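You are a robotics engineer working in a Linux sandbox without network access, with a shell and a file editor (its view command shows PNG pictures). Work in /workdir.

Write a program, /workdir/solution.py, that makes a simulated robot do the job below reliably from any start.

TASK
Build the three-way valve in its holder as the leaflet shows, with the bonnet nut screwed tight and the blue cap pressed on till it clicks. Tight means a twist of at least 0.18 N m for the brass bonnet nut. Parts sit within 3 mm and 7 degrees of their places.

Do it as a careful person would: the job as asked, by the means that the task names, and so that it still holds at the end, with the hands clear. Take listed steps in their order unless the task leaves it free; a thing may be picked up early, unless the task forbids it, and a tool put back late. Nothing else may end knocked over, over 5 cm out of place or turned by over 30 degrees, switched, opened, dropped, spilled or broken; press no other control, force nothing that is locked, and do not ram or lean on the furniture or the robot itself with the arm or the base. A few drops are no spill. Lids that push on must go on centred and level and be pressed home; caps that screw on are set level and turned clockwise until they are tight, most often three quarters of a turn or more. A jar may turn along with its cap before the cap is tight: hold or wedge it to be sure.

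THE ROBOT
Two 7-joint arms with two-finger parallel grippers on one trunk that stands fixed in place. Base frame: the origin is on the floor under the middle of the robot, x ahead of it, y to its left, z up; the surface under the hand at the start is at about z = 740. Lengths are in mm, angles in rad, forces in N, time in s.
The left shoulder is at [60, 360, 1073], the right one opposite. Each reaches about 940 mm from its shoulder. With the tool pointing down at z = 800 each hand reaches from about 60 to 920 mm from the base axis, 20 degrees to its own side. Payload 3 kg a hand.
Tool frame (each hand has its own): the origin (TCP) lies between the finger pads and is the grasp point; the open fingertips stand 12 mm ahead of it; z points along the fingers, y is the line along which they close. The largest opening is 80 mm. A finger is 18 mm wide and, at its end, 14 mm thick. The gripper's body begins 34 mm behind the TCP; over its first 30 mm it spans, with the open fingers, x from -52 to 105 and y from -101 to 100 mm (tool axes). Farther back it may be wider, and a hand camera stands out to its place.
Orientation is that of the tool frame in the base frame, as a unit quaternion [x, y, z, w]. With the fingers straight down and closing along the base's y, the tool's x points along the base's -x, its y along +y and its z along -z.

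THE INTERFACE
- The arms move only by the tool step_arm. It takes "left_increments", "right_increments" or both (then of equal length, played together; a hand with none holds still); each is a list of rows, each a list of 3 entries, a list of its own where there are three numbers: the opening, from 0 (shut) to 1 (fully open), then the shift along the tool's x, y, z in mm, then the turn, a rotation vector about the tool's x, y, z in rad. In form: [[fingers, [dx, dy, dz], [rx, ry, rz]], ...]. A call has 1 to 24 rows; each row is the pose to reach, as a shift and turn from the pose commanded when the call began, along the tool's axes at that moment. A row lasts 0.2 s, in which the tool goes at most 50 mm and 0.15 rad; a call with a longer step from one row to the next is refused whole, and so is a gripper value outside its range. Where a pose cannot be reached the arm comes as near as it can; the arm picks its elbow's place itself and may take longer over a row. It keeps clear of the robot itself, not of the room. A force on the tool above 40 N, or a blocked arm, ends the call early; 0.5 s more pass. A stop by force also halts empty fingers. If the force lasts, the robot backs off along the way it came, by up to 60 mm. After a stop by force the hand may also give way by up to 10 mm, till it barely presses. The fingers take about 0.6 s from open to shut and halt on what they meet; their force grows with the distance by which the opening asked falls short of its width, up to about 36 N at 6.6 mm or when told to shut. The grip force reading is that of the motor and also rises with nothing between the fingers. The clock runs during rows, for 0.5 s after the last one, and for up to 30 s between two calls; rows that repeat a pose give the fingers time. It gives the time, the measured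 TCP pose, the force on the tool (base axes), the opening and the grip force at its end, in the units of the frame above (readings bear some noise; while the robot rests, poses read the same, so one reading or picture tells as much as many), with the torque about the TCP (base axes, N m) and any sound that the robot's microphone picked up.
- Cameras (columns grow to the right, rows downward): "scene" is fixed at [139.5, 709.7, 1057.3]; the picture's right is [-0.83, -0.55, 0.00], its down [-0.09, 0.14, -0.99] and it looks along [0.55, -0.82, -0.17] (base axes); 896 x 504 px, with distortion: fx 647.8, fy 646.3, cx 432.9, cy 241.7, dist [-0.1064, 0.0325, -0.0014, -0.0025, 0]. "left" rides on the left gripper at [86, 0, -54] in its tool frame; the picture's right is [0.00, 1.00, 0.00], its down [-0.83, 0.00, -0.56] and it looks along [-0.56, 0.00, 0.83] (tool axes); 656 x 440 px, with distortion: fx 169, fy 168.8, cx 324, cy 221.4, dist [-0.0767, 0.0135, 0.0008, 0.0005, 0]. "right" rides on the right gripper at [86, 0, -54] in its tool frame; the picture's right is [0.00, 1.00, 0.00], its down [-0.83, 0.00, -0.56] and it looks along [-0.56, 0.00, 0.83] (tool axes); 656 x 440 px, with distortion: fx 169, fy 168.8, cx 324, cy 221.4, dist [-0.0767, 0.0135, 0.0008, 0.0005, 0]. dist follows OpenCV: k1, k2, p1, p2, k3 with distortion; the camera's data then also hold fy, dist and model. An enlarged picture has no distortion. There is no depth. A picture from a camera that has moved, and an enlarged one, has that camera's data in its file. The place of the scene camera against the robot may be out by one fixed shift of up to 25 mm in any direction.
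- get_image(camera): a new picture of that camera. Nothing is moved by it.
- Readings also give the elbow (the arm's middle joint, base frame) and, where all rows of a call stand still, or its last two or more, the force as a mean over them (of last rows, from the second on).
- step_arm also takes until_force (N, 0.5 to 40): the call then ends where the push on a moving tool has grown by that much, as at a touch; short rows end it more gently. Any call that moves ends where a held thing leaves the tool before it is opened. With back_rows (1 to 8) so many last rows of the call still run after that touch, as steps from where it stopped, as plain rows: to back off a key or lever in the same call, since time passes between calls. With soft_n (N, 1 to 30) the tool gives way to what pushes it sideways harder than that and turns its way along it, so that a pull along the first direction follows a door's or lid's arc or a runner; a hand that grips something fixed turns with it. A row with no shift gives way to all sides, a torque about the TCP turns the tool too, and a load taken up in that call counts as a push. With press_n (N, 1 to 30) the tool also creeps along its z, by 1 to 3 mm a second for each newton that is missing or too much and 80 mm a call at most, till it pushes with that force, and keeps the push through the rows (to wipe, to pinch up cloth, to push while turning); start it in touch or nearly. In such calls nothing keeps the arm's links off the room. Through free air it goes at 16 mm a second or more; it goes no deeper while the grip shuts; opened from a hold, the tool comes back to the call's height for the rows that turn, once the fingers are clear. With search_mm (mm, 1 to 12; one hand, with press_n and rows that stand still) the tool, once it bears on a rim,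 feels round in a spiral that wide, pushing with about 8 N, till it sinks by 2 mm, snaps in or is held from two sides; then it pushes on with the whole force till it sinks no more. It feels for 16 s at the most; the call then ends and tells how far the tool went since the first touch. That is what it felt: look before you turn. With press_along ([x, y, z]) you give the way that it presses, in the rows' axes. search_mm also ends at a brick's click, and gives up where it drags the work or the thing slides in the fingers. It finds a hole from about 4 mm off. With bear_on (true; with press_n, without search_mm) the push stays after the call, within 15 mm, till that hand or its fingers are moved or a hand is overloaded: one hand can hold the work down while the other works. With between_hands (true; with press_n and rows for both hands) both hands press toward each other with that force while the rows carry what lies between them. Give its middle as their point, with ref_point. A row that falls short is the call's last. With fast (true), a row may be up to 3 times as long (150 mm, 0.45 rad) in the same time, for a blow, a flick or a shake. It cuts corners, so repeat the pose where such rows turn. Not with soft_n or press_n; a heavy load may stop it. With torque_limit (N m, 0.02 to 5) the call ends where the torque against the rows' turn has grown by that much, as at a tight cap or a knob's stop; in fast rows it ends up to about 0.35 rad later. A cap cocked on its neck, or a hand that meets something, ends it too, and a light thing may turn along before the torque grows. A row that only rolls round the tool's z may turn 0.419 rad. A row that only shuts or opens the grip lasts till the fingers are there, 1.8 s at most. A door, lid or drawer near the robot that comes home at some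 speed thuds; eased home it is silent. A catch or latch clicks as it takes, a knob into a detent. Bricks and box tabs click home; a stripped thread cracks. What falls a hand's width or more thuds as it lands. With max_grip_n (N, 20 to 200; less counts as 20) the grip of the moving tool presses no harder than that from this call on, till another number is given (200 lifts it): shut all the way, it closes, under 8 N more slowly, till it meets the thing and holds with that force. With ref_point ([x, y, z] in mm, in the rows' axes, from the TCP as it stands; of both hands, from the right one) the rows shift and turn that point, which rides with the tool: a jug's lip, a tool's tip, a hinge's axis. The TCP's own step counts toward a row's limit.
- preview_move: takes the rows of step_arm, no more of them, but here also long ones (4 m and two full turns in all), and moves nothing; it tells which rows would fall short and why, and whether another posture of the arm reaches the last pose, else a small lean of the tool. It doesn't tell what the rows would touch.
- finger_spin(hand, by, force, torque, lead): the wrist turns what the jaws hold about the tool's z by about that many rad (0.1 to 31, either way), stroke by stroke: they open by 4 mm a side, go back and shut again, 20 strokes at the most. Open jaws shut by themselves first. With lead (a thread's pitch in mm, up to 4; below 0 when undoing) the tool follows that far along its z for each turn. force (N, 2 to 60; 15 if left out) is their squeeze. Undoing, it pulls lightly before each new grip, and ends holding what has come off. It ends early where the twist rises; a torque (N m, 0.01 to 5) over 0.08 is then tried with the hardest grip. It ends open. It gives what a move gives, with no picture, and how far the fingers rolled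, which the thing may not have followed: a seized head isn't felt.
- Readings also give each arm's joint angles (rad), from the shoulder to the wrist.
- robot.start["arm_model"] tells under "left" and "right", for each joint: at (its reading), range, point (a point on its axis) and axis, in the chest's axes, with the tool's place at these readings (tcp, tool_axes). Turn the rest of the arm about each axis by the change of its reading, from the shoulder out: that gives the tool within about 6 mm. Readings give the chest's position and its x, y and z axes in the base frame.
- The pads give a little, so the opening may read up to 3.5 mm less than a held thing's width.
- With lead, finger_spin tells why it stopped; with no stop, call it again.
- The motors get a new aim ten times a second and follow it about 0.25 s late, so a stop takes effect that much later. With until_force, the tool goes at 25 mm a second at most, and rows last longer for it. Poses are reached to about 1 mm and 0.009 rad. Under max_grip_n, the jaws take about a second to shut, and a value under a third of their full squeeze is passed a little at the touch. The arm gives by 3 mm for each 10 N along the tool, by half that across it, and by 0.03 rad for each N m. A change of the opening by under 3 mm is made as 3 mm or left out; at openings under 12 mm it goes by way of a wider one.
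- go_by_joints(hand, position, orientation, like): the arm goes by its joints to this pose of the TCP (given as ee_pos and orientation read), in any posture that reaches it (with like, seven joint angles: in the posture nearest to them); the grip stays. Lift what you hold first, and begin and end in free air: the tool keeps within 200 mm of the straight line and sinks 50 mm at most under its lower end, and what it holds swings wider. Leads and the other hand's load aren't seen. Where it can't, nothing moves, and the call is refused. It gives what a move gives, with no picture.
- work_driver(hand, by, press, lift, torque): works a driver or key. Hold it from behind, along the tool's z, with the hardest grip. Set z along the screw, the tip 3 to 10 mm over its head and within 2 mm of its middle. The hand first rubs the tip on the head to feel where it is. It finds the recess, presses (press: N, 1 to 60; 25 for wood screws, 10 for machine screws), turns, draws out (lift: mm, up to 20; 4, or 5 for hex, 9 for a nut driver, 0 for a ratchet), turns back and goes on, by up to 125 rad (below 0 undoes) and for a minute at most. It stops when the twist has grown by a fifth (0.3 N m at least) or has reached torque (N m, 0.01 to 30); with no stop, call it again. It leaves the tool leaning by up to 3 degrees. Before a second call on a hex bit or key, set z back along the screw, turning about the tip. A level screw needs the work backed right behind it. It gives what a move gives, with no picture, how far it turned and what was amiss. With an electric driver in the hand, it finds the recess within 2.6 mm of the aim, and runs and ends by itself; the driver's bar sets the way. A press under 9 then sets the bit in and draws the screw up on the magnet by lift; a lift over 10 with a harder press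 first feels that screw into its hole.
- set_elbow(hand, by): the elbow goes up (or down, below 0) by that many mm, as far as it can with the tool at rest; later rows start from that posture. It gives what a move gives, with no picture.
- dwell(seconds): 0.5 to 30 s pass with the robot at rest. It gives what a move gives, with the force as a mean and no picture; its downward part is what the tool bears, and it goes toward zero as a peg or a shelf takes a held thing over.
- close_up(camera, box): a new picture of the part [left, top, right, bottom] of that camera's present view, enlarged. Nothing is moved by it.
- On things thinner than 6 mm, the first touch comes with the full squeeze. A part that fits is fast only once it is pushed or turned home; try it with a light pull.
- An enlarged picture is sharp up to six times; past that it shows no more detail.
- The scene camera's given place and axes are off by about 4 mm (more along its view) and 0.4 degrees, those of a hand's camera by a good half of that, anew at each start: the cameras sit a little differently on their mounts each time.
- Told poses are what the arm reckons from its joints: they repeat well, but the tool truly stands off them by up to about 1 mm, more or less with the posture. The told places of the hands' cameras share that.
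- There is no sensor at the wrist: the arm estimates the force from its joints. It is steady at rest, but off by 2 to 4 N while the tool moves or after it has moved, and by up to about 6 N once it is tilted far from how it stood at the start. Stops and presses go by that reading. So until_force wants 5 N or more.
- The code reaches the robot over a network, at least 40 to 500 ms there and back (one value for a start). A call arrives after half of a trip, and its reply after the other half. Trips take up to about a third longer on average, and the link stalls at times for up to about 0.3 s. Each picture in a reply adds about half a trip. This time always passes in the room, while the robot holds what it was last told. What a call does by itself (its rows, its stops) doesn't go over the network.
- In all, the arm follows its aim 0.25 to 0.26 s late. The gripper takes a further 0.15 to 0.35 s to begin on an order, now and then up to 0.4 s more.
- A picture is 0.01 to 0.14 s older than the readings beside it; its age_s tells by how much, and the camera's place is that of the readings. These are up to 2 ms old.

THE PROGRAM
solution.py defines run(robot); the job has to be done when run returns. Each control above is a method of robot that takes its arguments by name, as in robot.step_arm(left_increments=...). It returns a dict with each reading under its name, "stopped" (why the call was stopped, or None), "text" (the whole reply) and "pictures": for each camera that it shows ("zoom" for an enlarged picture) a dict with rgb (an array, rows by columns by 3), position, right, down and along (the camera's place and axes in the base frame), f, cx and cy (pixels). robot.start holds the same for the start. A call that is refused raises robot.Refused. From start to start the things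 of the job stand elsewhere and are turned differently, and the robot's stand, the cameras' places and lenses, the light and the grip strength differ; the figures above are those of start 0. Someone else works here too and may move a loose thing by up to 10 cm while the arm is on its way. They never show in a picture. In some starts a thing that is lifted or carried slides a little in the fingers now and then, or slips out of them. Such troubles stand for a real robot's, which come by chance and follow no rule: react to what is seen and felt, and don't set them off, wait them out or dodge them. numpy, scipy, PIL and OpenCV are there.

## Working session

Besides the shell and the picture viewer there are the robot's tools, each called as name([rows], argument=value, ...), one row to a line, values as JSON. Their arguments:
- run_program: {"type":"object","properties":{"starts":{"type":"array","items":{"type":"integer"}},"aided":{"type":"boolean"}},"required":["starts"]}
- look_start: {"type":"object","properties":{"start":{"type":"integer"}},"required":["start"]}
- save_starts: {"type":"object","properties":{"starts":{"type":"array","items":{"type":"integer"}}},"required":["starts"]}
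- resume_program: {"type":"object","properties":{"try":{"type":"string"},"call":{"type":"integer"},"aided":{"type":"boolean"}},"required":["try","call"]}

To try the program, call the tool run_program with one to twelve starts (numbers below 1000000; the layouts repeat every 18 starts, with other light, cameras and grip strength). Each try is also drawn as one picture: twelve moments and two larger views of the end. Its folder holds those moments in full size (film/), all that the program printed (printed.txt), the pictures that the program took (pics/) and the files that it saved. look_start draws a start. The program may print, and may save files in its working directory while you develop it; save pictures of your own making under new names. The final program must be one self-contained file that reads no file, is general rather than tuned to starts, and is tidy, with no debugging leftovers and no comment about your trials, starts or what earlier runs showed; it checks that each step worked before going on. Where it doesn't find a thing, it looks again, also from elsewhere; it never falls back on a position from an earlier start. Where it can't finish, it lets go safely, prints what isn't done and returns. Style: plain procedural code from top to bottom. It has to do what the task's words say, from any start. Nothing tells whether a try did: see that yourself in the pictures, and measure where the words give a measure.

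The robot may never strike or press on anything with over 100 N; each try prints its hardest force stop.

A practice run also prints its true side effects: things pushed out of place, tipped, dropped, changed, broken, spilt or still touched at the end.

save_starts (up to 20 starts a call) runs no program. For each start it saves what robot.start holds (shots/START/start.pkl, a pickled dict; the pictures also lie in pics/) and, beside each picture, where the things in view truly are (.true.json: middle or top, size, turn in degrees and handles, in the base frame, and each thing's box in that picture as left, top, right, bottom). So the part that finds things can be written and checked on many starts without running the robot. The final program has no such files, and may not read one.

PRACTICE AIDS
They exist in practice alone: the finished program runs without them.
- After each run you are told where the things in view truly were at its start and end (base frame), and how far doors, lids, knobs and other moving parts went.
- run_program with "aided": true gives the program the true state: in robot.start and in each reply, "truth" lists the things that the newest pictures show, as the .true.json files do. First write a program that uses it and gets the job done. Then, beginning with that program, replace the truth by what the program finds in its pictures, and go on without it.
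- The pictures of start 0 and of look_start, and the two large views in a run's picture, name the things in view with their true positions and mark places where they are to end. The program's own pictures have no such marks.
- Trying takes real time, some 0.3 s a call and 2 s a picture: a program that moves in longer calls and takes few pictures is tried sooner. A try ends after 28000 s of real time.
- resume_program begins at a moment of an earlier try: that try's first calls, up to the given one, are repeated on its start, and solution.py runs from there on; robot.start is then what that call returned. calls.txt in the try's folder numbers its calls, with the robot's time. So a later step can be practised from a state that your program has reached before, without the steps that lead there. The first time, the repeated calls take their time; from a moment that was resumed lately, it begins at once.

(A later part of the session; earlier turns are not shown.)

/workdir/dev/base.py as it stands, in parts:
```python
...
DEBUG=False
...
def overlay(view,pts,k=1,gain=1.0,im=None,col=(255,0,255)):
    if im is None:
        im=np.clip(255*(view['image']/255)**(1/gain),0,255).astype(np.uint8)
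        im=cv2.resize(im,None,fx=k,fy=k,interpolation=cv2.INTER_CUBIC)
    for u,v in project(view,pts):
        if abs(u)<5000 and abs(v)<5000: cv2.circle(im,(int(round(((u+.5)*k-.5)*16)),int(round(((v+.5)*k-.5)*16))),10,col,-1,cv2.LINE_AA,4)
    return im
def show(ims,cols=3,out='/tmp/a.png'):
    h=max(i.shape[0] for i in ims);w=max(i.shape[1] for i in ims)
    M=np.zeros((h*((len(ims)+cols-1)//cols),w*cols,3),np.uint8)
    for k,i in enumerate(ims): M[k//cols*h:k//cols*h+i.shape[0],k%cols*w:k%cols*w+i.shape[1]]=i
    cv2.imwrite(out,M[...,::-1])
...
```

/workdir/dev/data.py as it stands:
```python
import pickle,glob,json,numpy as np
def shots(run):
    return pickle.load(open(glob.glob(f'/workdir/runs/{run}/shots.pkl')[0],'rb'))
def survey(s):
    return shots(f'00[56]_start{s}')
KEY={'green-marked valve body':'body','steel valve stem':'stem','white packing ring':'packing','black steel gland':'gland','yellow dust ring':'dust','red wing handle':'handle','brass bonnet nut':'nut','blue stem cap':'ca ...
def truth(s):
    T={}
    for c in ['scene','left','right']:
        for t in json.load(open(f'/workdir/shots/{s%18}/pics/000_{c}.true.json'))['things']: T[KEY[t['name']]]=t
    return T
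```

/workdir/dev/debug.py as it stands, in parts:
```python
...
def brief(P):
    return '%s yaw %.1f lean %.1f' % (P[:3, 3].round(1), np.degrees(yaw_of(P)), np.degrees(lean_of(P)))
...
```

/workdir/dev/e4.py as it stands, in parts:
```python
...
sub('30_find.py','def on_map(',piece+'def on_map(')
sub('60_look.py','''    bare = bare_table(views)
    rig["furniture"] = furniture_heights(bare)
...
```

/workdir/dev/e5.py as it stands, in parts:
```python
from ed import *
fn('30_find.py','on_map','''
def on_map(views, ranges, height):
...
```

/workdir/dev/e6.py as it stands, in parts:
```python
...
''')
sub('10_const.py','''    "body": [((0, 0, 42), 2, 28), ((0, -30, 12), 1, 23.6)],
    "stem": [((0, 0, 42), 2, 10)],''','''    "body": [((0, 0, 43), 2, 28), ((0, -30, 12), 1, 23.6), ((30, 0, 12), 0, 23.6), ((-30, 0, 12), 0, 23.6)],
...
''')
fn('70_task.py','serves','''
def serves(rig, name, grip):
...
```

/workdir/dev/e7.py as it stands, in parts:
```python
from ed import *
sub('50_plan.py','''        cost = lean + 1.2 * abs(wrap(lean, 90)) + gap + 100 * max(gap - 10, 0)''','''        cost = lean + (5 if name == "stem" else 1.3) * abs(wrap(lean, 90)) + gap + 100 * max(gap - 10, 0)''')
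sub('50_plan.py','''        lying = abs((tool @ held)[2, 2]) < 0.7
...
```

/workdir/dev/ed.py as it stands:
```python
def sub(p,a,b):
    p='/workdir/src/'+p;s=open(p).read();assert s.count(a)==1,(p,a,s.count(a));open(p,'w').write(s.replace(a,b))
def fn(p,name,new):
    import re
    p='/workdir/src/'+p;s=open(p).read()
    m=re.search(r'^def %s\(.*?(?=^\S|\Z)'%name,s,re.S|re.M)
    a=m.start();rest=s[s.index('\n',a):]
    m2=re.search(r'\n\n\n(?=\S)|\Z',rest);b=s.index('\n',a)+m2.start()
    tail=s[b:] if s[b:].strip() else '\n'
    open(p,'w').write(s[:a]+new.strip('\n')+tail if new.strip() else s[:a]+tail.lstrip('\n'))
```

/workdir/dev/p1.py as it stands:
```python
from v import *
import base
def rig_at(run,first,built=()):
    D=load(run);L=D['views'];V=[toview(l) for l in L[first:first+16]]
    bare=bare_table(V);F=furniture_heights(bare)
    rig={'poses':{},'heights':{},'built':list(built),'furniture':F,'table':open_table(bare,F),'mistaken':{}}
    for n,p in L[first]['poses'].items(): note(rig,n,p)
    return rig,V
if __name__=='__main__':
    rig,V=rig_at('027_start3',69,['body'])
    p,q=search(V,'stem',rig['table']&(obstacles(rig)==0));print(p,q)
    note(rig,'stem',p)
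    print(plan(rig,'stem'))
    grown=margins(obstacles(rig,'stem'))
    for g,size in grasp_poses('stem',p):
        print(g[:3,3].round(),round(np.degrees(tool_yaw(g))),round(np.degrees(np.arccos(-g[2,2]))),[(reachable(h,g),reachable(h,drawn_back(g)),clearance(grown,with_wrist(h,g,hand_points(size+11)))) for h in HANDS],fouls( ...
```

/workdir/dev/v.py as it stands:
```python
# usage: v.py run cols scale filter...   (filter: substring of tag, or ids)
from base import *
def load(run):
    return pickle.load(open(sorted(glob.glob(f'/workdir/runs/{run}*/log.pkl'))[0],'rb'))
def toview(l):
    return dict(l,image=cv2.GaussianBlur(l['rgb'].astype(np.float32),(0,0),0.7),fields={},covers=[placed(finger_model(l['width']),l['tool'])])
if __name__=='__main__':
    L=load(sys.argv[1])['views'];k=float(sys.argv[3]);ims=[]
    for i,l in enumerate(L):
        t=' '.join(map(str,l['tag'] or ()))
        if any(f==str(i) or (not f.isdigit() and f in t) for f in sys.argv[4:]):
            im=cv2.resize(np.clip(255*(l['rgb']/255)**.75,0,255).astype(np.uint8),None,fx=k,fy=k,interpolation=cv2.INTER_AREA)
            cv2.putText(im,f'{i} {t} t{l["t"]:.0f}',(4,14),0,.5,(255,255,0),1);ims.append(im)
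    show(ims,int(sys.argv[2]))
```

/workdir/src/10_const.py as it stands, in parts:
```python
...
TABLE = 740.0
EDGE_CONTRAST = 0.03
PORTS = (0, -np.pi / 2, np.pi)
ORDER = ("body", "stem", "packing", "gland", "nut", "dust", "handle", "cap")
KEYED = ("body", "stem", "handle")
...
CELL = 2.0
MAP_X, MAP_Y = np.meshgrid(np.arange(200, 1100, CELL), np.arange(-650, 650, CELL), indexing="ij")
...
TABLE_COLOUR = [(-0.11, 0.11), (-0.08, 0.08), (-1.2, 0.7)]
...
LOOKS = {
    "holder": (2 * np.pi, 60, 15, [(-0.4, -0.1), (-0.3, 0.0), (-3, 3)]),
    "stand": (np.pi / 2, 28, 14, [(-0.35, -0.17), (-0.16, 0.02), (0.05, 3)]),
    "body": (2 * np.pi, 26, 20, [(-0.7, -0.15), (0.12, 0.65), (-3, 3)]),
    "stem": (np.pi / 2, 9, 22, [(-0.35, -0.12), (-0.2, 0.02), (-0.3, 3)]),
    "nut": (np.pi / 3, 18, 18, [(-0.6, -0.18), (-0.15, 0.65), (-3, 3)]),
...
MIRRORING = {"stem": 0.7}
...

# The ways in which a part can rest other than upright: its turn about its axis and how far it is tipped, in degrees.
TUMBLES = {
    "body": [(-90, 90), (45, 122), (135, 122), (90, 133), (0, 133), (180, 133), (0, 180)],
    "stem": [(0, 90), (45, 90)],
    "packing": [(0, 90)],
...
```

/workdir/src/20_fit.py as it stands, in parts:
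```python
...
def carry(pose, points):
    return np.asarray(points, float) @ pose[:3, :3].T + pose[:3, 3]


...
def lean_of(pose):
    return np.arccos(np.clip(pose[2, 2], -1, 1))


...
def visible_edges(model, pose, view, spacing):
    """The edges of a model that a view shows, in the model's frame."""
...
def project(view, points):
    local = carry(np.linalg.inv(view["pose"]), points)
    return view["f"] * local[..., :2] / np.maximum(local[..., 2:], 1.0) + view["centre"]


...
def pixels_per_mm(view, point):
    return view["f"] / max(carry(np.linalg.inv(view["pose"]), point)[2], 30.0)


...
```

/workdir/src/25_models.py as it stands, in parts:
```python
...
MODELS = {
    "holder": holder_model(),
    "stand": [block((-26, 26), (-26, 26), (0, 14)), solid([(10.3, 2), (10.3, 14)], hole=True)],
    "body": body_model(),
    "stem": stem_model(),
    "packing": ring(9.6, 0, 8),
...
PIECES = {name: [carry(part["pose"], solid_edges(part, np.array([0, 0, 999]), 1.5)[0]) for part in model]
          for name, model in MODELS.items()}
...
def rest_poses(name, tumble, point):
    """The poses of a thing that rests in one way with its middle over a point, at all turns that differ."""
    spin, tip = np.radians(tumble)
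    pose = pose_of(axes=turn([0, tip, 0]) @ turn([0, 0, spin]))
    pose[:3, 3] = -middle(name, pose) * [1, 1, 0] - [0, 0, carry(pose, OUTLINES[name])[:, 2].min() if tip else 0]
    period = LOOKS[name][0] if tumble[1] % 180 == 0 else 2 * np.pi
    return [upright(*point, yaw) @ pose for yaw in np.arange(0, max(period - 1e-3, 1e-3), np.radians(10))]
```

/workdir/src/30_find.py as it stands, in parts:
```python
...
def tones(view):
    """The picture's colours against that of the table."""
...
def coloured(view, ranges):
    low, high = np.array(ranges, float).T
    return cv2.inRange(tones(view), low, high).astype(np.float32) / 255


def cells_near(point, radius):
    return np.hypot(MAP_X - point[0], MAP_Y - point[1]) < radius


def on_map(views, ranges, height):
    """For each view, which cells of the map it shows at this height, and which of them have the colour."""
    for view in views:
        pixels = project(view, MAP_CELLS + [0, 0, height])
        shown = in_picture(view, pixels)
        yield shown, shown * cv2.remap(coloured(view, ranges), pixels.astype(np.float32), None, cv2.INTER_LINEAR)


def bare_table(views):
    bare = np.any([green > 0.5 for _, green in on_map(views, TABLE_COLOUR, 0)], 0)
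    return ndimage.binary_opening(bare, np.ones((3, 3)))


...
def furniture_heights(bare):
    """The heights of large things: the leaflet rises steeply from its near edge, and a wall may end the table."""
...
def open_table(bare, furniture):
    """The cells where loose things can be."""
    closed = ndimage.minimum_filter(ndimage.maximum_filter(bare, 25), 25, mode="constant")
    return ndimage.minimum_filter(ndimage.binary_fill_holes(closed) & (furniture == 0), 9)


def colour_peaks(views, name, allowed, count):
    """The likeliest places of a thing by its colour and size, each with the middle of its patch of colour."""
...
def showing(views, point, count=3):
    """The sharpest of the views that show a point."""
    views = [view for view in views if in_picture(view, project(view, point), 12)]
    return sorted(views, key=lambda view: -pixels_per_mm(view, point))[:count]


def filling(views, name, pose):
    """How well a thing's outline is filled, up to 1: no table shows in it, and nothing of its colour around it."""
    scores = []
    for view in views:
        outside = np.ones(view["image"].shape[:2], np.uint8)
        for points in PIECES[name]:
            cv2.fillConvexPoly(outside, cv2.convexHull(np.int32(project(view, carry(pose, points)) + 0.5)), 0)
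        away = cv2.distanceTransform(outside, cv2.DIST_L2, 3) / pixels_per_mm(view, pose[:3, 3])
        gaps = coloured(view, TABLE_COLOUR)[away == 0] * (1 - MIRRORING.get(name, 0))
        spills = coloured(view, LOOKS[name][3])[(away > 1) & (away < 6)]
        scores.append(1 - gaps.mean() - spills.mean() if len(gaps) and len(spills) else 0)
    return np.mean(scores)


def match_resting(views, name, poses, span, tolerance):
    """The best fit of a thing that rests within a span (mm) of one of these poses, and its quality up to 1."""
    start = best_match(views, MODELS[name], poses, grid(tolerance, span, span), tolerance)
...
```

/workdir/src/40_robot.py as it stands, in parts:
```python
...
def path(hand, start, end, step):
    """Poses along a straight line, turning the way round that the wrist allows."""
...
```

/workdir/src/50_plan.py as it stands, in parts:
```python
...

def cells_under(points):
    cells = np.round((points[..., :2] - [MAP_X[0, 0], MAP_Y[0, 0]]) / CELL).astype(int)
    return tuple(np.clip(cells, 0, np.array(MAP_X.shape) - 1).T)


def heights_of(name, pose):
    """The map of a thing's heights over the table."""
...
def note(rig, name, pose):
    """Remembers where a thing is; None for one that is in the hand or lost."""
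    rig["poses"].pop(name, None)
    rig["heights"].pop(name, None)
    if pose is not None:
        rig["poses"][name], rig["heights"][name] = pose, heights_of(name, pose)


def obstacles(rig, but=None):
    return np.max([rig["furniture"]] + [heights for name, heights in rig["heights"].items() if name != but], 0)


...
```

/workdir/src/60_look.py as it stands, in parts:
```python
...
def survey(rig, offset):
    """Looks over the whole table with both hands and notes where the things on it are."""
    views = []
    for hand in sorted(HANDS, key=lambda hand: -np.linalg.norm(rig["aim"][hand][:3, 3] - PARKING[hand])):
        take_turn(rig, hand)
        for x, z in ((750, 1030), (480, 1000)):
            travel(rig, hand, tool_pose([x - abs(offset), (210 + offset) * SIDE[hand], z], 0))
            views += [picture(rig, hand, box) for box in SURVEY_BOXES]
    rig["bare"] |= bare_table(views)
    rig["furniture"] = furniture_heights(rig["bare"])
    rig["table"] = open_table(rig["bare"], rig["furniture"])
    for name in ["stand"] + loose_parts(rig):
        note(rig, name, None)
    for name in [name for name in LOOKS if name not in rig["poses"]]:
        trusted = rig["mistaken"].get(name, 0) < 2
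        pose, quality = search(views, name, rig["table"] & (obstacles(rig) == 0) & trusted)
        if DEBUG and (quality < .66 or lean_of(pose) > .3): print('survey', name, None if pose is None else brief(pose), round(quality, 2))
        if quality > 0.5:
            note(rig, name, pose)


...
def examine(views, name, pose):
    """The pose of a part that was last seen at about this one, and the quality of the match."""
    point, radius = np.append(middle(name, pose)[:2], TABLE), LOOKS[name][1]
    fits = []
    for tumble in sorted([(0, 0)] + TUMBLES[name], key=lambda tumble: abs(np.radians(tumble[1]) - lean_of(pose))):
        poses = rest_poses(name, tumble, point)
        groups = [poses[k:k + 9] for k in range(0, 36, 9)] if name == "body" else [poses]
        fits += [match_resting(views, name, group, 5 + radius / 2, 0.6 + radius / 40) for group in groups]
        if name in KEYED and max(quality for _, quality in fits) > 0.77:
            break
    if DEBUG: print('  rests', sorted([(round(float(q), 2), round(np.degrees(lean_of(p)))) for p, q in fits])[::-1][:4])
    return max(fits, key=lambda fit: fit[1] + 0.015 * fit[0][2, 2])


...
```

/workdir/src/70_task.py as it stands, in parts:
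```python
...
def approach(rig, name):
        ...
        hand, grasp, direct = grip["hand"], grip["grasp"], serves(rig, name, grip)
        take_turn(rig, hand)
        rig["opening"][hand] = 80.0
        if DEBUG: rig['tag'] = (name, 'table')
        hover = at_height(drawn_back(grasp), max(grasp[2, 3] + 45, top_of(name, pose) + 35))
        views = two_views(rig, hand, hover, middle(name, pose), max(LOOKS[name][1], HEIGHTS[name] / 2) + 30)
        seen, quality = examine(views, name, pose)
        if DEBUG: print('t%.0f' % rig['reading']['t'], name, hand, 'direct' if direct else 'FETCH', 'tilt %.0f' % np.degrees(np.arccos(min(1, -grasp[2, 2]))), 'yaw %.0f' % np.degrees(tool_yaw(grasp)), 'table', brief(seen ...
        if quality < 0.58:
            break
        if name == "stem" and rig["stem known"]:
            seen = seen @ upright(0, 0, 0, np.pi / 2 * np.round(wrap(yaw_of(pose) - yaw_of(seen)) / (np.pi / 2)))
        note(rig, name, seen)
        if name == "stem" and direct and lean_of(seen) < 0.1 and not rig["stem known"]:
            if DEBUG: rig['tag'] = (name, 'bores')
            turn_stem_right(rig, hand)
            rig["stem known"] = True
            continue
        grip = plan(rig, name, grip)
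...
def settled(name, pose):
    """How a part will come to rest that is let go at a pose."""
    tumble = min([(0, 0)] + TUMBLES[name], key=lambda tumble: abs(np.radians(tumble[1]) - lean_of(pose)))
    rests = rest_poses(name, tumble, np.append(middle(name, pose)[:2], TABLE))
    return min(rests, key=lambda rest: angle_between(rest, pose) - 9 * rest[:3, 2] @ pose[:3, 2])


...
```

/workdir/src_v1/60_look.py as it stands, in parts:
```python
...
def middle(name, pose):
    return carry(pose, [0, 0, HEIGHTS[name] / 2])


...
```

View /tmp/a.png

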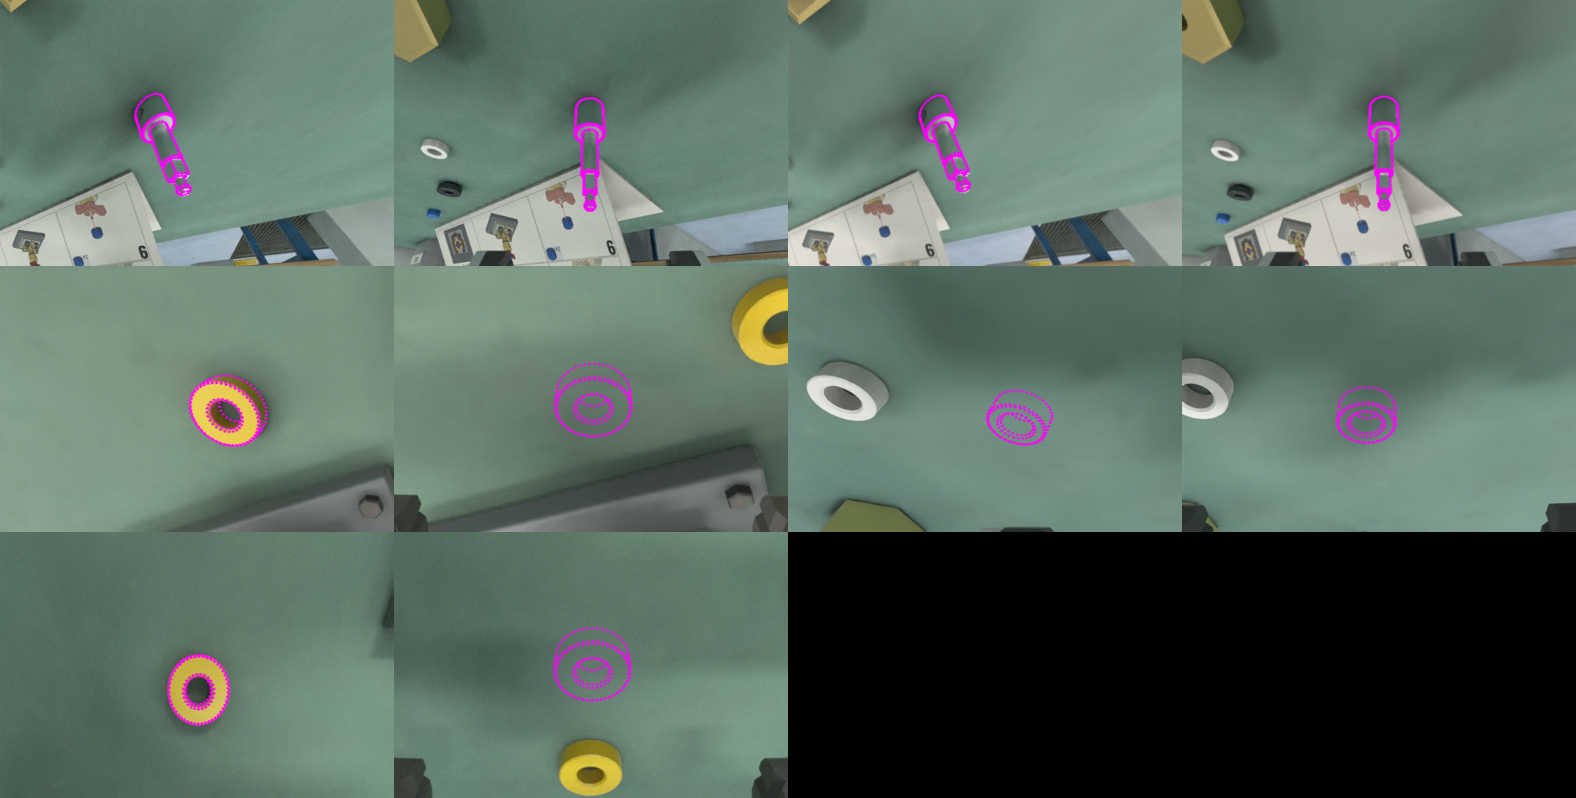

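```bash
cd /workdir && python3 - <<'E'
import sys;sys.path.insert(0,'dev')
from ed import *
fn('30_find.py','filling','''
def filling(views, name, pose):
    """How well a thing's outline is filled, up to 1: with its own colour, not the table's, and none spilling over."""
    scores = []
    for view in views:
        outside = np.ones(view["image"].shape[:2], np.uint8)
        for points in PIECES[name]:
            cv2.fillConvexPoly(outside, cv2.convexHull(np.int32(project(view, carry(pose, points)) + 0.5)), 0)
        away = cv2.distanceTransform(outside, cv2.DIST_L2, 3) / pixels_per_mm(view, pose[:3, 3])
        own, matt = coloured(view, LOOKS[name][3]), 1 - MIRRORING.get(name, 0)
        within, near, far = away == 0, (away > 1) & (away < 6), (away > 14) & (away < 20)
        gaps = matt * share_of(coloured(view, TABLE_COLOUR), within)
        lack = max(1 - share_of(own, within) / (0.1 + 0.25 * matt), 0)
        scores.append(max(1 - gaps - 0.7 * lack - max(share_of(own, near) - share_of(own, far), 0), 0))
    return np.mean(scores)
''')
sub('30_find.py','''def filling(''','''def share_of(marks, region):
    return marks[region].sum() / max(region.sum(), 1)


def filling(''')
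fn('30_find.py','search','''
def search(views, name, allowed, tumbles):
    """The best match in these views of a thing that rests in one of these ways, as a pose and its quality."""
    _, radius, height, _ = LOOKS[name]
    fits = [(None, 0.0)]
    for peak, centre in colour_peaks(views, name, allowed, 6):
        near = showing(views, peak + [0, 0, height])
        for tumble in tumbles if near else []:
            point = centre if tumble[1] or name == "body" else peak
            span = 18 if name == "stem" and tumble[1] else min(3 + 0.45 * radius, 14)
            fits.append(match_resting(near, name, rest_poses(name, tumble, point), span, 0.6 + max(radius, span) / 30))
            if DEBUG and fits[-1][1] < .66: print('   ', name, tumble, point[:2], fits[-1][0][:3, 3].round(1), round(fits[-1][1], 2))
        if max(quality for _, quality in fits) > GOOD_MATCH:
            break
    return max(fits, key=lambda fit: fit[1])
''')
sub('10_const.py','EDGE_CONTRAST = 0.03\n','EDGE_CONTRAST = 0.03\nGOOD_MATCH, FAIR_MATCH = 0.67, 0.52\n')
sub('10_const.py','''# The ways in which a part can rest other than upright: its turn about its axis and how far it is tipped, in degrees.
TUMBLES = {
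''','''# The ways in which a part can rest other than upright: its turn about its axis and how far it is tipped, in degrees.
UPRIGHT = [(0, 0)]
TUMBLES = {
''')
sub('60_look.py','''    for name in [name for name in LOOKS if name not in rig["poses"]]:
        trusted = rig["mistaken"].get(name, 0) < 2
        pose, quality = search(views, name, rig["table"] & (obstacles(rig) == 0) & trusted)
        if DEBUG and (quality < .66 or lean_of(pose) > .3): print('survey', name, None if pose is None else brief(pose), round(quality, 2))
        if quality > 0.5:
            note(rig, name, pose)
''','''    sort_out(rig, views)


def sort_out(rig, views):
    """Notes the things that these views show and that aren't known yet: the clear, upright ones first."""
    for tumbles, least in (({}, GOOD_MATCH), (TUMBLES, FAIR_MATCH)):
        for name in [name for name in LOOKS if name not in rig["poses"]]:
            allowed = rig["table"] & (obstacles(rig) == 0) & (rig["mistaken"].get(name, 0) < 2)
            pose, quality = search(views, name, allowed, UPRIGHT + tumbles.get(name, []))
            if DEBUG and (quality < .67 or tumbles): print('survey', name, None if pose is None else brief(pose), round(quality, 2))
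            if DEBUG: rig.setdefault('q', {})[name] = quality
            if quality > least:
                note(rig, name, pose)
''')
sub('60_look.py','sorted([(0, 0)] + TUMBLES[name]','sorted(UPRIGHT + TUMBLES[name]')
sub('70_task.py','min([(0, 0)] + TUMBLES[name]','min(UPRIGHT + TUMBLES[name]')
sub('70_task.py','''        if quality < 0.58:
            break
''','''        doubted = np.any(rig["mistaken"].get(name, 0) * cells_near(middle(name, pose), 5))
        if quality < (FAIR_MATCH if doubted else GOOD_MATCH):
            break
''')
E
cat > dev/t7.py <<'E'
from p1 import *
import os,time,io,contextlib
import base
for s in sys.argv[1:]:
    s,_,first=s.partition(':')
    D=load(s);L=D['views'];T=D['rig']['aim'].get('truth')
    known={}
    if first:
        V=[toview(l) for l in L[int(first):int(first)+16]];truth={}
    elif T: V=[toview(l) for l in L if l['tag']==('survey',)];truth={n:np.array(t['centre']) for n,t in T.items()}
    else: V=[toview(l) for l in L[6:22]];truth={n:middle(n,p) for n,p in L[22]['poses'].items()}
    rig={'poses':{},'heights':{},'mistaken':{}}
    bare=bare_table(V);rig['furniture']=furniture_heights(bare);rig['table']=open_table(bare,rig['furniture'])
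    out=[];t=time.time()
    base.DEBUG=True;base.brief=lambda p:''
    with contextlib.redirect_stdout(io.StringIO()): sort_out(rig,V)
    for n in LOOKS:
        p=rig['poses'].get(n);q=rig['q'][n]
        out.append('%s '%(n[:4])+('None(%.2f)'%q if p is None else '%.2f/%.0f'%(q,np.degrees(lean_of(p)))+(' e%.0f'%np.linalg.norm((middle(n,p)-truth[n])[:2]) if n in truth else ' %s'%middle(n,p)[:2].round())))
    print(s[-7:],first,' '.join(out),'%.0fs'%(time.time()-t),flush=True)
E
cd dev; export OMP_NUM_THREADS=1 OPENBLAS_NUM_THREADS=1; python3 - <<'E'
from p1 import *
for s in ['028_start1','028_start3','027_start1','027_start4']:
    L=load(s)['views']
    # survey starts: runs of 16 views with tool z>990
    i=6;out=[]
    while i<len(L)-15:
        if all(l['tool'][2,3]>985 for l in L[i:i+16]): out.append((i,round(L[i]['t'])));i+=16
        else: i+=1
    print(s,out)
E
```

```text
028_start1 [(6, 31), (25, 148), (43, 216), (61, 311), (79, 379), (97, 447), (115, 551), (133, 618), (151, 723), (169, 790), (187, 894), (205, 961), (223, 1068), (241, 1135), (264, 1238), (282, 1314)]
028_start3 [(6, 31), (25, 136), (50, 296), (74, 485), (92, 581), (126, 794), (159, 993), (195, 1224), (216, 1326), (237, 1426)]
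027_start1 [(6, 32), (33, 221), (49, 278), (65, 334), (83, 414), (101, 514), (119, 612), (137, 712), (155, 811)]
027_start4 [(6, 27), (24, 85), (51, 231), (67, 281), (83, 331), (99, 366), (115, 416), (131, 466), (147, 516), (163, 566)]
```

```bash
cd /workdir/dev; export OMP_NUM_THREADS=1 OPENBLAS_NUM_THREADS=1; (python3 t7.py 020_start0 020_start9 023_start19 023_start20 023_start21 023_start22 026_start11 026_start13 > /tmp/u1a.txt &  python3 t7.py 023_start23 023_start24 024_start25 024_start27 024_start29 028_start1 028_start3 026_start2 026_start6 > /tmp/u1b.txt; wait); cat /tmp/u1a.txt /tmp/u1b.txt
```

```text
_start0  hold 0.81/0 e0 stan 0.81/0 e0 body 0.78/0 e0 stem 0.69/0 e0 nut 0.70/0 e0 hand 0.92/0 e0 glan 0.81/0 e0 dust 0.78/0 e0 pack 0.65/0 e0 cap 0.81/0 e0 29s
_start9  hold 0.74/0 e0 stan 0.78/0 e0 body 0.71/0 e2 stem 0.70/0 e0 nut 0.73/0 e0 hand 0.78/0 e0 glan 0.67/0 e0 dust 0.84/0 e0 pack 0.67/0 e0 cap 0.79/0 e0 24s
start19  hold 0.85/0 e0 stan 0.89/0 e0 body 0.82/0 e0 stem 0.77/0 e0 nut 0.84/0 e0 hand 0.84/0 e0 glan 0.85/0 e0 dust 0.83/0 e0 pack 0.76/0 e0 cap 0.94/0 e0 25s
start20  hold 0.82/0 e0 stan 0.87/0 e0 body 0.77/0 e0 stem 0.75/0 e0 nut 0.94/0 e0 hand 0.93/0 e0 glan 0.85/0 e0 dust 0.81/0 e0 pack 0.74/0 e0 cap 0.97/0 e0 23s
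start21  hold 0.78/0 e0 stan 0.78/0 e0 body 0.77/0 e1 stem 0.70/0 e0 nut 0.72/0 e0 hand 0.79/0 e0 glan 0.71/0 e0 dust 0.88/0 e0 pack 0.64/92 e151 cap 0.80/0 e0 29s
start22  hold 0.91/0 e0 stan 0.83/0 e0 body 0.82/0 e0 stem 0.77/0 e0 nut 0.82/0 e0 hand 0.90/0 e0 glan 0.75/0 e0 dust 0.85/0 e0 pack 0.82/0 e0 cap 0.83/0 e0 20s
start23  hold 0.82/0 e0 stan 0.87/0 e0 body 0.76/0 e0 stem 0.82/0 e0 nut 0.74/0 e0 hand 0.90/0 e0 glan 0.72/0 e0 dust 0.77/0 e0 pack 0.69/0 e0 cap 0.91/0 e0 20s
start24  hold 0.82/0 e0 stan 0.96/0 e0 body 0.88/0 e0 stem 0.69/0 e0 nut 0.92/0 e0 hand 0.87/0 e0 glan 0.84/0 e0 dust 0.77/0 e0 pack 0.71/0 e0 cap 0.90/0 e0 22s
start25  hold 0.77/0 e0 stan 0.88/0 e0 body 0.74/0 e1 stem 0.75/0 e0 nut 0.74/0 e0 hand 0.76/0 e0 glan 0.74/0 e0 dust 0.77/0 e0 pack 0.72/0 e0 cap 0.82/0 e0 22s
start27  hold 0.83/0 e0 stan 0.85/0 e0 body 0.81/0 e0 stem 0.74/0 e0 nut 0.81/0 e0 hand 0.90/0 e0 glan 0.79/0 e0 dust 0.85/0 e0 pack 0.82/0 e0 cap 0.80/0 e0 20s
start29  hold 0.80/0 e0 stan 0.94/0 e0 body 0.75/0 e0 stem 0.67/0 e0 nut 0.86/0 e0 hand 0.79/0 e0 glan 0.73/0 e0 dust 0.78/0 e0 pack 0.70/0 e0 cap 0.77/0 e0 23s
_start1  hold 0.78/0 e0 stan 0.83/0 e0 body 0.69/0 e0 stem 0.64/0 e0 nut 0.73/0 e0 hand 0.82/0 e0 glan 0.67/0 e0 dust 0.68/0 e0 pack 0.80/0 e0 cap 0.71/0 e0 41s
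_start3  hold 0.76/0 e0 stan 0.75/0 e0 body 0.71/0 e0 stem 0.68/0 e0 nut 0.72/0 e0 hand 0.71/0 e0 glan 0.66/0 e0 dust 0.89/0 e0 pack 0.69/0 e0 cap 0.77/0 e0 30sTraceback (most recent call last):
  File "/workdir/dev/t7.py", line 13, in <module>
    bare=bare_table(V);rig['furniture']=furniture_heights(bare);rig['table']=open_table(bare,rig['furniture'])
  File "/workdir/src/30_find.py", line 33, in bare_table
    return ndimage.binary_opening(bare, np.ones((3, 3)))
           ~~~~~~~~~~~~~~~~~~~~~~^^^^^^^^^^^^^^^^^^^^^^^
    tmp = binary_erosion(input, structure, iterations, mask, None,
                         border_value, origin, brute_force, axes=axes)
    return _binary_erosion(input, structure, iterations, mask,
                           output, border_value, origin, 0, brute_force, axes)
    raise RuntimeError('structure and input must have same dimensionality')
RuntimeError: structure and input must have same dimensionality
Traceback (most recent call last):
  File "/workdir/dev/t7.py", line 13, in <module>
    bare=bare_table(V);rig['furniture']=furniture_heights(bare);rig['table']=open_table(bare,rig['furniture'])
  File "/workdir/src/30_find.py", line 33, in bare_table
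    return ndimage.binary_opening(bare, np.ones((3, 3)))
           ~~~~~~~~~~~~~~~~~~~~~~^^^^^^^^^^^^^^^^^^^^^^^
RuntimeError: structure and input must have same dimensionality
```

```bash
cd /workdir/dev; export OMP_NUM_THREADS=1 OPENBLAS_NUM_THREADS=1; cat > t9.py <<'E'
from p1 import *
import base
s,first,n=sys.argv[1:4]
D=load(s);L=D['views'];V=[toview(l) for l in L[int(first):int(first)+16]]
rig={'poses':{},'heights':{},'mistaken':{}}
bare=bare_table(V);rig['furniture']=furniture_heights(bare);rig['table']=open_table(bare,rig['furniture'])
for m in LOOKS:
    if m!=n: note(rig,m,L[int(first)]['poses'].get(m,L[22]['poses'].get(m)))
A=rig['table']&(obstacles(rig)==0)
pk=colour_peaks(V,n,A,6);ims=[]
for a,b in pk[:3]:
    near=showing(V,a+[0,0,7])
    fits=[match_resting(near,n,rest_poses(n,t,b if t[1] else a),8,1) for t in UPRIGHT+TUMBLES[n]]
    print(a,b,[(round(float(q),2),round(float(filling(near,n,p)),2)) for p,q in fits])
    p,q=max(fits,key=lambda f:f[1])
    for v in near:
        u=project(v,a+[0,0,7]).astype(int);im=overlay(v,carry(p,visible_edges(MODELS[n],p,v,2.5)[0]),3,1.2)
        im=np.pad(im,((200,200),(200,200),(0,0)));ims.append(im[u[1]*3+50:u[1]*3+350,u[0]*3+50:u[0]*3+350])
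        t=tones(v)[u[1]-3:u[1]+4,u[0]-6:u[0]+7].reshape(-1,3);print('   ',np.percentile(t,[20,50,80],axis=0).T.round(2).tolist())
show(ims,3)
E
python3 t9.py 023_start21 6 packing
```

```text
[720. 178. 740.] [718.054 180.164 740.   ] [(0.42, 0.7), (0.63, 0.87)]
    [[-0.23, -0.03, -0.01], [-0.06, -0.01, 0.0], [-0.53, -0.4, 0.1]]
    [[-0.26, -0.25, -0.25], [-0.08, -0.08, -0.08], [0.56, 0.56, 0.57]]
    [[-0.27, -0.08, -0.02], [-0.08, -0.02, -0.0], [-0.09, -0.02, 0.63]]
[776.   0. 740.] [775.262   0.422 740.   ] [(0.61, 0.83), (0.64, 0.85)]
    [[-0.25, -0.21, -0.11], [-0.06, -0.04, -0.02], [-0.57, -0.44, -0.27]]
    [[-0.22, -0.12, -0.07], [-0.05, -0.02, -0.02], [-0.68, -0.62, -0.28]]
[760. 446. 740.] [759.035 446.038 740.   ] [(0.0, 0.0), (0.0, 0.0)]
    [[-0.02, -0.02, -0.02], [0.0, 0.0, 0.01], [-0.04, -0.03, -0.03]]
```

View /tmp/a.png

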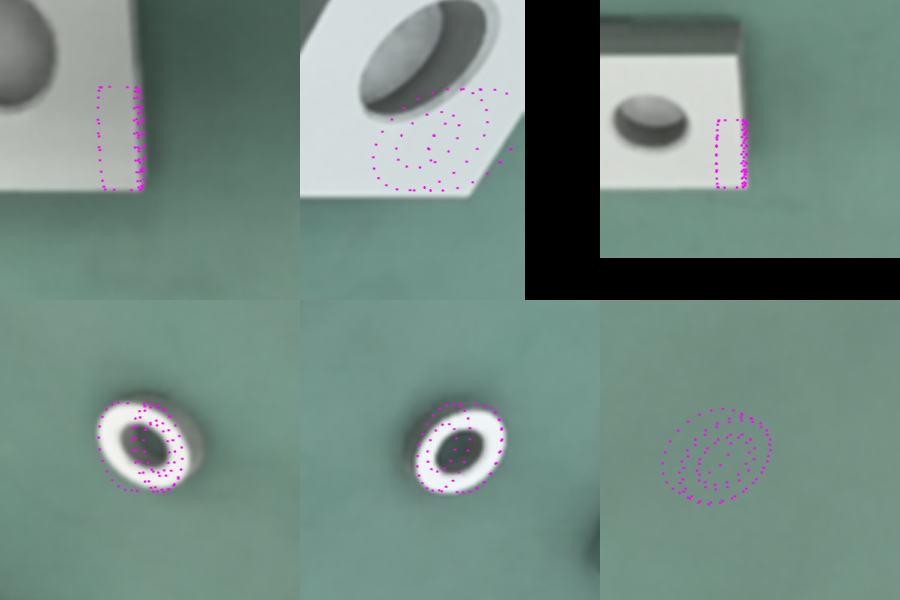

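```bash
cd /workdir && python3 - <<'E'
import sys;sys.path.insert(0,'dev')
from ed import *
sub('30_find.py','''            fits.append(match_resting(near, name, rest_poses(name, tumble, point), span, 0.6 + max(radius, span) / 30))
''','''            pose, quality = match_resting(near, name, rest_poses(name, tumble, point), span, 0.6 + max(radius, span) / 30)
            fits.append((pose, quality * allowed[cells_under(middle(name, pose))]))
''')
sub('50_plan.py','''def cells_under(points):
    cells = np.round((points[..., :2] - [MAP_X[0, 0], MAP_Y[0, 0]]) / CELL).astype(int)
    return tuple(np.clip(cells, 0, np.array(MAP_X.shape) - 1).T)


''','')
sub('30_find.py','''def on_map(''','''def cells_under(points):
    cells = np.round((points[..., :2] - [MAP_X[0, 0], MAP_Y[0, 0]]) / CELL).astype(int)
    return tuple(np.clip(cells, 0, np.array(MAP_X.shape) - 1).T)


def on_map(''')
E
cd dev; export OMP_NUM_THREADS=1 OPENBLAS_NUM_THREADS=1; (python3 t7.py 023_start21 028_start1:25 028_start1:43 028_start1:97 028_start1:151 028_start1:223 028_start1:264 027_start4:24 027_start4:51 > /tmp/u1a.txt &  python3 t7.py 028_start3:25 028_start3:50 028_start3:74 028_start3:126 028_start3:159 028_start3:195 028_start3:237 027_start1:33 027_start1:83 > /tmp/u1b.txt; wait); cat /tmp/u1a.txt /tmp/u1b.txt; grep -E "NOTE|^survey" ../runs/028_start1/printed.txt | head -40 | cut -c1-150
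```

```text
Still running in the background as job /tmp/bash_jobs.1000/26f05b54c784 (pid 6388).
```

```bash
cat /tmp/bash_jobs.1000/26f05b54c784/stdout; cat /workdir/dev/x_rec.py /workdir/dev/x_drop.py
```

```text
start21  hold 0.78/0 e0 stan 0.78/0 e0 body 0.77/0 e1 stem 0.70/0 e0 nut 0.72/0 e0 hand 0.79/0 e0 glan 0.71/0 e0 dust 0.88/0 e0 pack 0.64/90 e56 cap 0.80/0 e0 27s
_start1 25 hold 0.78/0 [699.  22.] stan 0.85/0 [751. 299.] body None(0.00) stem 0.64/0 [771. 117.] nut 0.67/0 [622. -54.] hand 0.81/0 [ 724. -262.] glan 0.69/0 [813. -16.] dust 0.67/0 [ 629. -129.] pack 0.79/0 [520. 193.] cap 0.70/0 [730. 145.] 83s
_start1 43 hold 0.71/0 [699.  22.] stan 0.87/0 [751. 299.] body None(0.14) stem 0.64/0 [772. 120.] nut 0.70/0 [622. -56.] hand 0.71/0 [ 723. -262.] glan 0.68/0 [813. -16.] dust 0.69/0 [ 631. -133.] pack 0.66/0 [519. 193.] cap 0.67/0 [731. 142.] 102s
_start1 97 hold 0.74/0 [699.  21.] stan 0.91/0 [751. 299.] body None(0.11) stem 0.67/0 [772. 117.] nut 0.74/0 [622. -54.] hand 0.97/0 [ 724. -262.] glan 0.70/0 [813. -16.] dust 0.82/0 [ 629. -129.] pack 0.76/0 [519. 193.] cap 0.72/0 [731. 142.] 68s
_start1 151 hold 0.81/0 [699.  22.] stan 0.85/0 [751. 299.] body None(0.29) stem 0.64/0 [771. 118.] nut 0.64/180 [563.  24.] hand 0.82/0 [ 723. -262.] glan 0.68/0 [813. -16.] dust 0.67/0 [ 629. -129.] pack 0.79/0 [520. 193.] cap 0.73/0 [730. 145.] 117s
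_start1 223 hold 0.75/0 [699.  22.] stan 0.85/0 [751. 299.] body None(0.25) stem 0.64/0 [771. 118.] nut 0.66/180 [563.  24.] hand 0.81/0 [ 724. -262.] glan 0.70/0 [813. -16.] dust 0.67/0 [ 629. -129.] pack 0.79/0 [520. 193.] cap 0.71/0 [729. 146.] 104s
_start1 264 hold 0.78/0 [699.  23.] stan 0.86/0 [751. 299.] body None(0.29) stem None(0.49) nut 0.65/180 [563.  24.] hand 0.81/0 [ 724. -262.] glan 0.69/0 [813. -16.] dust 0.68/0 [ 629. -129.] pack 0.79/0 [520. 193.] cap 0.71/0 [730. 145.] 105s
_start4 24 hold 0.78/0 [650.  18.] stan 0.78/0 [701. 298.] body 0.85/0 [784. 335.] stem 0.73/0 [792. 105.] nut 0.83/0 [564. -92.] hand 0.91/0 [ 585. -262.] glan 0.74/0 [827. -54.] dust 0.75/0 [ 805. -227.] pack 0.73/0 [822. -20.] cap 0.83/0 [ 721. -183.] 19s
_start4 51 hold 0.83/0 [650.  19.] stan 0.73/0 [700. 299.] body 0.71/90 [894. 209.] stem 0.76/0 [792. 105.] nut 0.83/0 [564. -92.] hand 0.92/0 [ 585. -262.] glan 0.76/0 [ 759. -113.] dust 0.77/0 [ 805. -227.] pack 0.69/0 [681. 189.] cap 0.81/0 [ 721. -183.] 47s
_start3 25 hold 0.78/0 [ 649. -128.] stan 0.74/0 [701. 149.] body 0.85/122 [ 498. -360.] stem 0.67/0 [798.  55.] nut 0.72/0 [825. -72.] hand 0.72/0 [731. -63.] glan 0.66/0 [613.   1.] dust 0.90/0 [ 596. -353.] pack 0.70/0 [773.   2.] cap 0.76/0 [ 819. -224.] 69s
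_start3 50 hold 0.78/0 [ 649. -128.] stan 0.72/0 [701. 149.] body 0.85/121 [ 540. -204.] stem 0.67/0 [798.  55.] nut 0.72/0 [825. -72.] hand 0.77/0 [730. -60.] glan 0.72/0 [611.   4.] dust 0.89/0 [ 596. -353.] pack 0.71/0 [773.   2.] cap 0.77/0 [ 819. -224.] 51s
_start3 74 hold 0.79/0 [ 649. -128.] stan 0.71/0 [701. 149.] body 0.54/89 [ 530. -248.] stem 0.69/0 [ 519. -245.] nut 0.72/0 [826. -72.] hand 0.71/0 [731. -63.] glan 0.64/0 [613.   1.] dust 0.90/0 [ 596. -353.] pack 0.71/0 [773.   2.] cap 0.76/0 [ 819. -224.] 60s
_start3 126 hold 0.77/0 [ 649. -128.] stan 0.75/0 [701. 149.] body 0.85/0 [ 480. -205.] stem 0.67/89 [605. -48.] nut 0.71/0 [826. -72.] hand 0.74/0 [731. -63.] glan 0.72/0 [613.   1.] dust 0.90/0 [ 596. -353.] pack 0.69/0 [774.   2.] cap 0.79/0 [ 819. -224.] 37s
_start3 159 hold 0.76/0 [ 649. -129.] stan 0.76/0 [701. 149.] body 0.86/0 [ 480. -205.] stem 0.63/91 [583. 111.] nut 0.72/0 [826. -72.] hand 0.73/0 [732. -64.] glan 0.67/0 [613.   1.] dust 0.90/0 [ 596. -353.] pack 0.71/0 [773.   2.] cap 0.73/0 [ 819. -224.] 47s
_start3 195 hold 0.78/0 [ 649. -128.] stan 0.75/0 [701. 149.] body 0.86/0 [ 480. -205.] stem 0.65/0 [577. 110.] nut 0.83/0 [337. -86.] hand 0.72/0 [732. -63.] glan 0.67/0 [613.   1.] dust 0.90/0 [ 596. -353.] pack 0.69/0 [773.   2.] cap 0.73/0 [ 819. -224.] 58s
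_start3 237 hold 0.77/0 [ 649. -128.] stan 0.77/0 [699. 152.] body 0.85/0 [ 480. -205.] stem 0.66/0 [577. 111.] nut 0.83/0 [337. -86.] hand 0.76/0 [427.  37.] glan 0.66/0 [613.   1.] dust 0.90/0 [ 596. -353.] pack 0.69/0 [773.   2.] cap 0.73/180 [ 528. -155.] 67s
_start1 33 hold 0.73/0 [699.  20.] stan 0.87/0 [751. 299.] body 0.69/120 [703. 148.] stem 0.62/0 [771. 118.] nut 0.69/0 [622. -55.] hand 0.79/0 [ 724. -262.] glan 0.68/0 [ 780. -129.] dust 0.68/0 [ 629. -129.] pack 0.80/0 [520. 193.] cap 0.91/0 [639. 310.] 72s
_start1 83 hold 0.77/0 [699.  22.] stan 0.86/0 [751. 299.] body 0.72/121 [704. 145.] stem 0.65/0 [771. 117.] nut 0.67/0 [622. -54.] hand 0.81/0 [ 724. -262.] glan 0.68/0 [ 780. -130.] dust 0.69/0 [ 629. -129.] pack 0.79/0 [520. 193.] cap 0.93/0 [639. 310.] 91s
survey stem [512.8 194.1 740. ] yaw 10.2 lean 0.0 0.63
NOTE dropped body from [532.  81. 869.] -0.88
survey body [626.6 -38.1 783.4] yaw 80.8 lean 134.3 0.4
survey stem [771.4 117.4 740. ] yaw -3.9 lean 0.0 0.63
survey nut [622.1 -55.8 761.9] yaw 90.0 lean 180.0 0.66
survey body [671.  -25.4 783.4] yaw -76.0 lean 134.0 0.53
survey stem [772.3 119.5 740.1] yaw 10.7 lean 0.0 0.64
survey packing [519.4 193.3 740. ] yaw 0.0 lean 0.0 0.66
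survey body [621.6 -38.5 783.4] yaw 100.0 lean 132.3 0.38
survey stem [771.2 117.6 740. ] yaw -4.9 lean 0.0 0.63
survey body [645.7 -58.9 777.6] yaw -138.2 lean 123.2 0.4
survey stem [772.2 119.2 740. ] yaw -1.6 lean 0.0 0.65
survey body [676.6   2.5 777.6] yaw -77.8 lean 121.0 0.56
survey body [556.6  24.9 783.4] yaw 65.2 lean 134.2 0.32
survey stem [771.3 118.  740.1] yaw -0.8 lean 0.0 0.63
survey nut [562.6  23.9 762.2] yaw 180.0 lean 180.0 0.66
survey body [665.9 -22.5 783.4] yaw -103.0 lean 132.2 0.53
survey stem [772.4 119.6 740. ] yaw -2.0 lean 0.0 0.64
survey body [556.7  24.5 783.3] yaw 55.7 lean 134.4 0.32
survey stem [771.3 117.7 740. ] yaw -3.1 lean 0.0 0.63
survey nut [562.6  23.6 762. ] yaw -90.0 lean 180.0 0.64
survey body [666.  -22.5 783.4] yaw -102.1 lean 132.6 0.52
survey stem [772.2 119.3 740.1] yaw -2.9 lean 0.0 0.64
survey packing [519.6 193.3 740. ] yaw 0.0 lean 0.0 0.66
NOTE FAILED body t890
survey body [577.7  30.2 777.7] yaw -99.8 lean 121.9 0.32
survey stem [513.1 194.1 740. ] yaw 9.8 lean 0.0 0.63
survey nut [562.6  23.6 762.1] yaw -45.0 lean 180.0 0.65
survey body [927.4  53.7 783.4] yaw 176.6 lean 132.0 0.6
survey stem [772.4 119.7 740. ] yaw 10.9 lean 0.0 0.66
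survey packing [519.4 193.4 740.1] yaw 0.0 lean 0.0 0.66
survey body [578.1  29.6 777.6] yaw -100.7 lean 121.9 0.32
survey stem [771.4 118.1 740.1] yaw -4.6 lean 0.0 0.63
survey nut [562.8  23.9 762.2] yaw -166.0 lean 180.0 0.66
survey body [925.1  69.2 790.5] yaw -26.6 lean 180.0 0.59
survey stem [772.2 119.3 740. ] yaw 11.4 lean 0.0 0.65
NOTE dropped stem from [597. 157. 868.] -0.85
survey body [557.1  24.5 783.3] yaw 62.2 lean 134.8 0.32
survey stem [512.9 194.1 740. ] yaw 10.0 lean 0.0 0.62
survey nut [562.8  23.7 762.1] yaw 90.0 lean 180.0 0.65
RNG = np.random.default_rng()
def toss(rig, name):
    find(rig, name)
    grip = bring_in_reach(rig, name); hand = grip['hand']
    take(rig, name, grip); lift(rig, hand, 28)
    H = rig['poses']['holder'][:2, 3]
    room = ndimage.distance_transform_edt(obstacles(rig) == 0) * CELL
    for _ in range(500):
        a = RNG.uniform(0.55, 1.1) * RNG.choice([-1, 1]); b = RNG.uniform(0, 6.3)
        xy = H + RNG.uniform(110, 220) * np.array([np.cos(b), np.sin(b)])
        goal = tool_pose([*xy, grip['grasp'][2, 3] + RNG.uniform(50, 110)], tool_yaw(grip['grasp']) + RNG.uniform(-.7, .7), a)
        if xy[0] < 720 and room[cells_under(xy)] > 50 and free_pose(rig, hand, [goal]) is not None: break
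    else:
        goal = shifted(grip['grasp'], [0, 0, 110])
    travel(rig, hand, goal)
    rig["held"][hand] = None
    set_opening(rig, hand, 80)
    print('NOTE dropped', name, 'from', goal[:3, 3].round(), round(a, 2))
    travel(rig, hand, tool_pose([*goal[:2, 3], 960], tool_yaw(goal)))
    rig['stem known'] = False
    return True
def recover(rig, name):
    find(rig, name); bring_in_reach(rig, name); return True
def build(rig):
    for hand in HANDS: persist(rig, get_ready, hand, 2)
    persist(rig, find, "holder", 2)
    for name in SEQUENCE:
        if name[0] == '+':
            if not persist(rig, install, name[1:], 4): return 'install'
            note(rig, name[1:], at_height(rig["poses"][name[1:]], seat_of(rig, name[1:])[2, 3])); rig["built"].append(name[1:])
        elif persist(rig, toss, name, 2):
            print('NOTE recovered' if persist(rig, recover, name, 4) else 'NOTE FAILED', name, 't%.0f' % rig['reading']['t'])
            dump(rig)
SEQUENCE = 'body body stem stem gland nut handle cap'.split()
plain_carry = carry_to_valve
RNG = np.random.default_rng()
DROPS = {n: 1 for n in ORDER}
def carry_to_valve(rig, hand, name):
    if DROPS.get(name):
        DROPS[name] -= 1
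        pose = rig["aim"][hand]
        h = RNG.uniform(40, 110); a = RNG.uniform(0.5, 0.8)
        up = shifted(pose, [0, 0, h])
        move(rig, hand, up, settle=0)
        opts = [up @ pose_of(axes=turn(v)) for v in ([0, -a * .8, 0], [0, a, 0])]
        goal = next((g for g in opts if reachable(hand, g)), up)
        move(rig, hand, goal)
        rig["held"][hand] = None
        set_opening(rig, hand, 80)
        move(rig, hand, up)
        print('NOTE dropped', name, 'from', goal[:3, 3].round(), round(a, 2))
        raise Trouble("injected drop")
    return plain_carry(rig, hand, name)
```

```bash
cd /workdir/dev; export OMP_NUM_THREADS=1 OPENBLAS_NUM_THREADS=1; python3 - <<'E'
from p1 import *
L=load('028_start3')['views'];V=[toview(l) for l in L[74:90]]
p=np.array([519,-245,760.]);ims=[]
for v in showing(V,p,4):
    u=project(v,p).astype(int);im=overlay(v,[p],2,1.2);im=np.pad(im,((200,200),(200,200),(0,0)));ims.append(im[u[1]*2:u[1]*2+400,u[0]*2:u[0]*2+400])
show(ims,4)
E
grep -n -E "NOTE|^survey" ../runs/028_start3/printed.txt | head -20
```

```text
5:NOTE dropped body from [ 661. -262.  860.] -0.71
13:survey body [ 484.8 -354.8  777.6] yaw 94.5 lean 121.7 0.85
23:NOTE recovered body t252
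26:NOTE dropped body from [512. -92. 877.] -1.1
33:survey body [ 554.6 -207.1  777.6] yaw -130.4 lean 120.7 0.85
69:survey body [ 514.5 -245.9  790.5] yaw -0.0 lean 180.0 0.57
85:survey stem [798.2  56.  740. ] yaw 11.5 lean 0.0 0.65
104:survey gland [613.1   1.4 740.1] yaw 0.0 lean 0.0 0.64
122:survey body [ 475.5 -259.7  777.6] yaw -152.5 lean 121.6 0.83
133:NOTE recovered body t695
150:NOTE dropped stem from [498. -75. 895.] -0.84
165:survey stem [568.2 -57.9 749.6] yaw 13.0 lean 89.8 0.66
187:NOTE recovered stem t955
190:NOTE dropped stem from [635.  90. 864.] 1.01
207:survey stem [618.9  98.2 749.6] yaw -155.3 lean 91.0 0.63
226:NOTE recovered stem t1132
246:NOTE dropped nut from [489. -56. 824.] -0.67
264:survey stem [577.1 110.3 740.1] yaw 70.5 lean 0.0 0.65
273:NOTE recovered nut t1282
279:NOTE dropped handle from [502.  -3. 859.] -0.7
```

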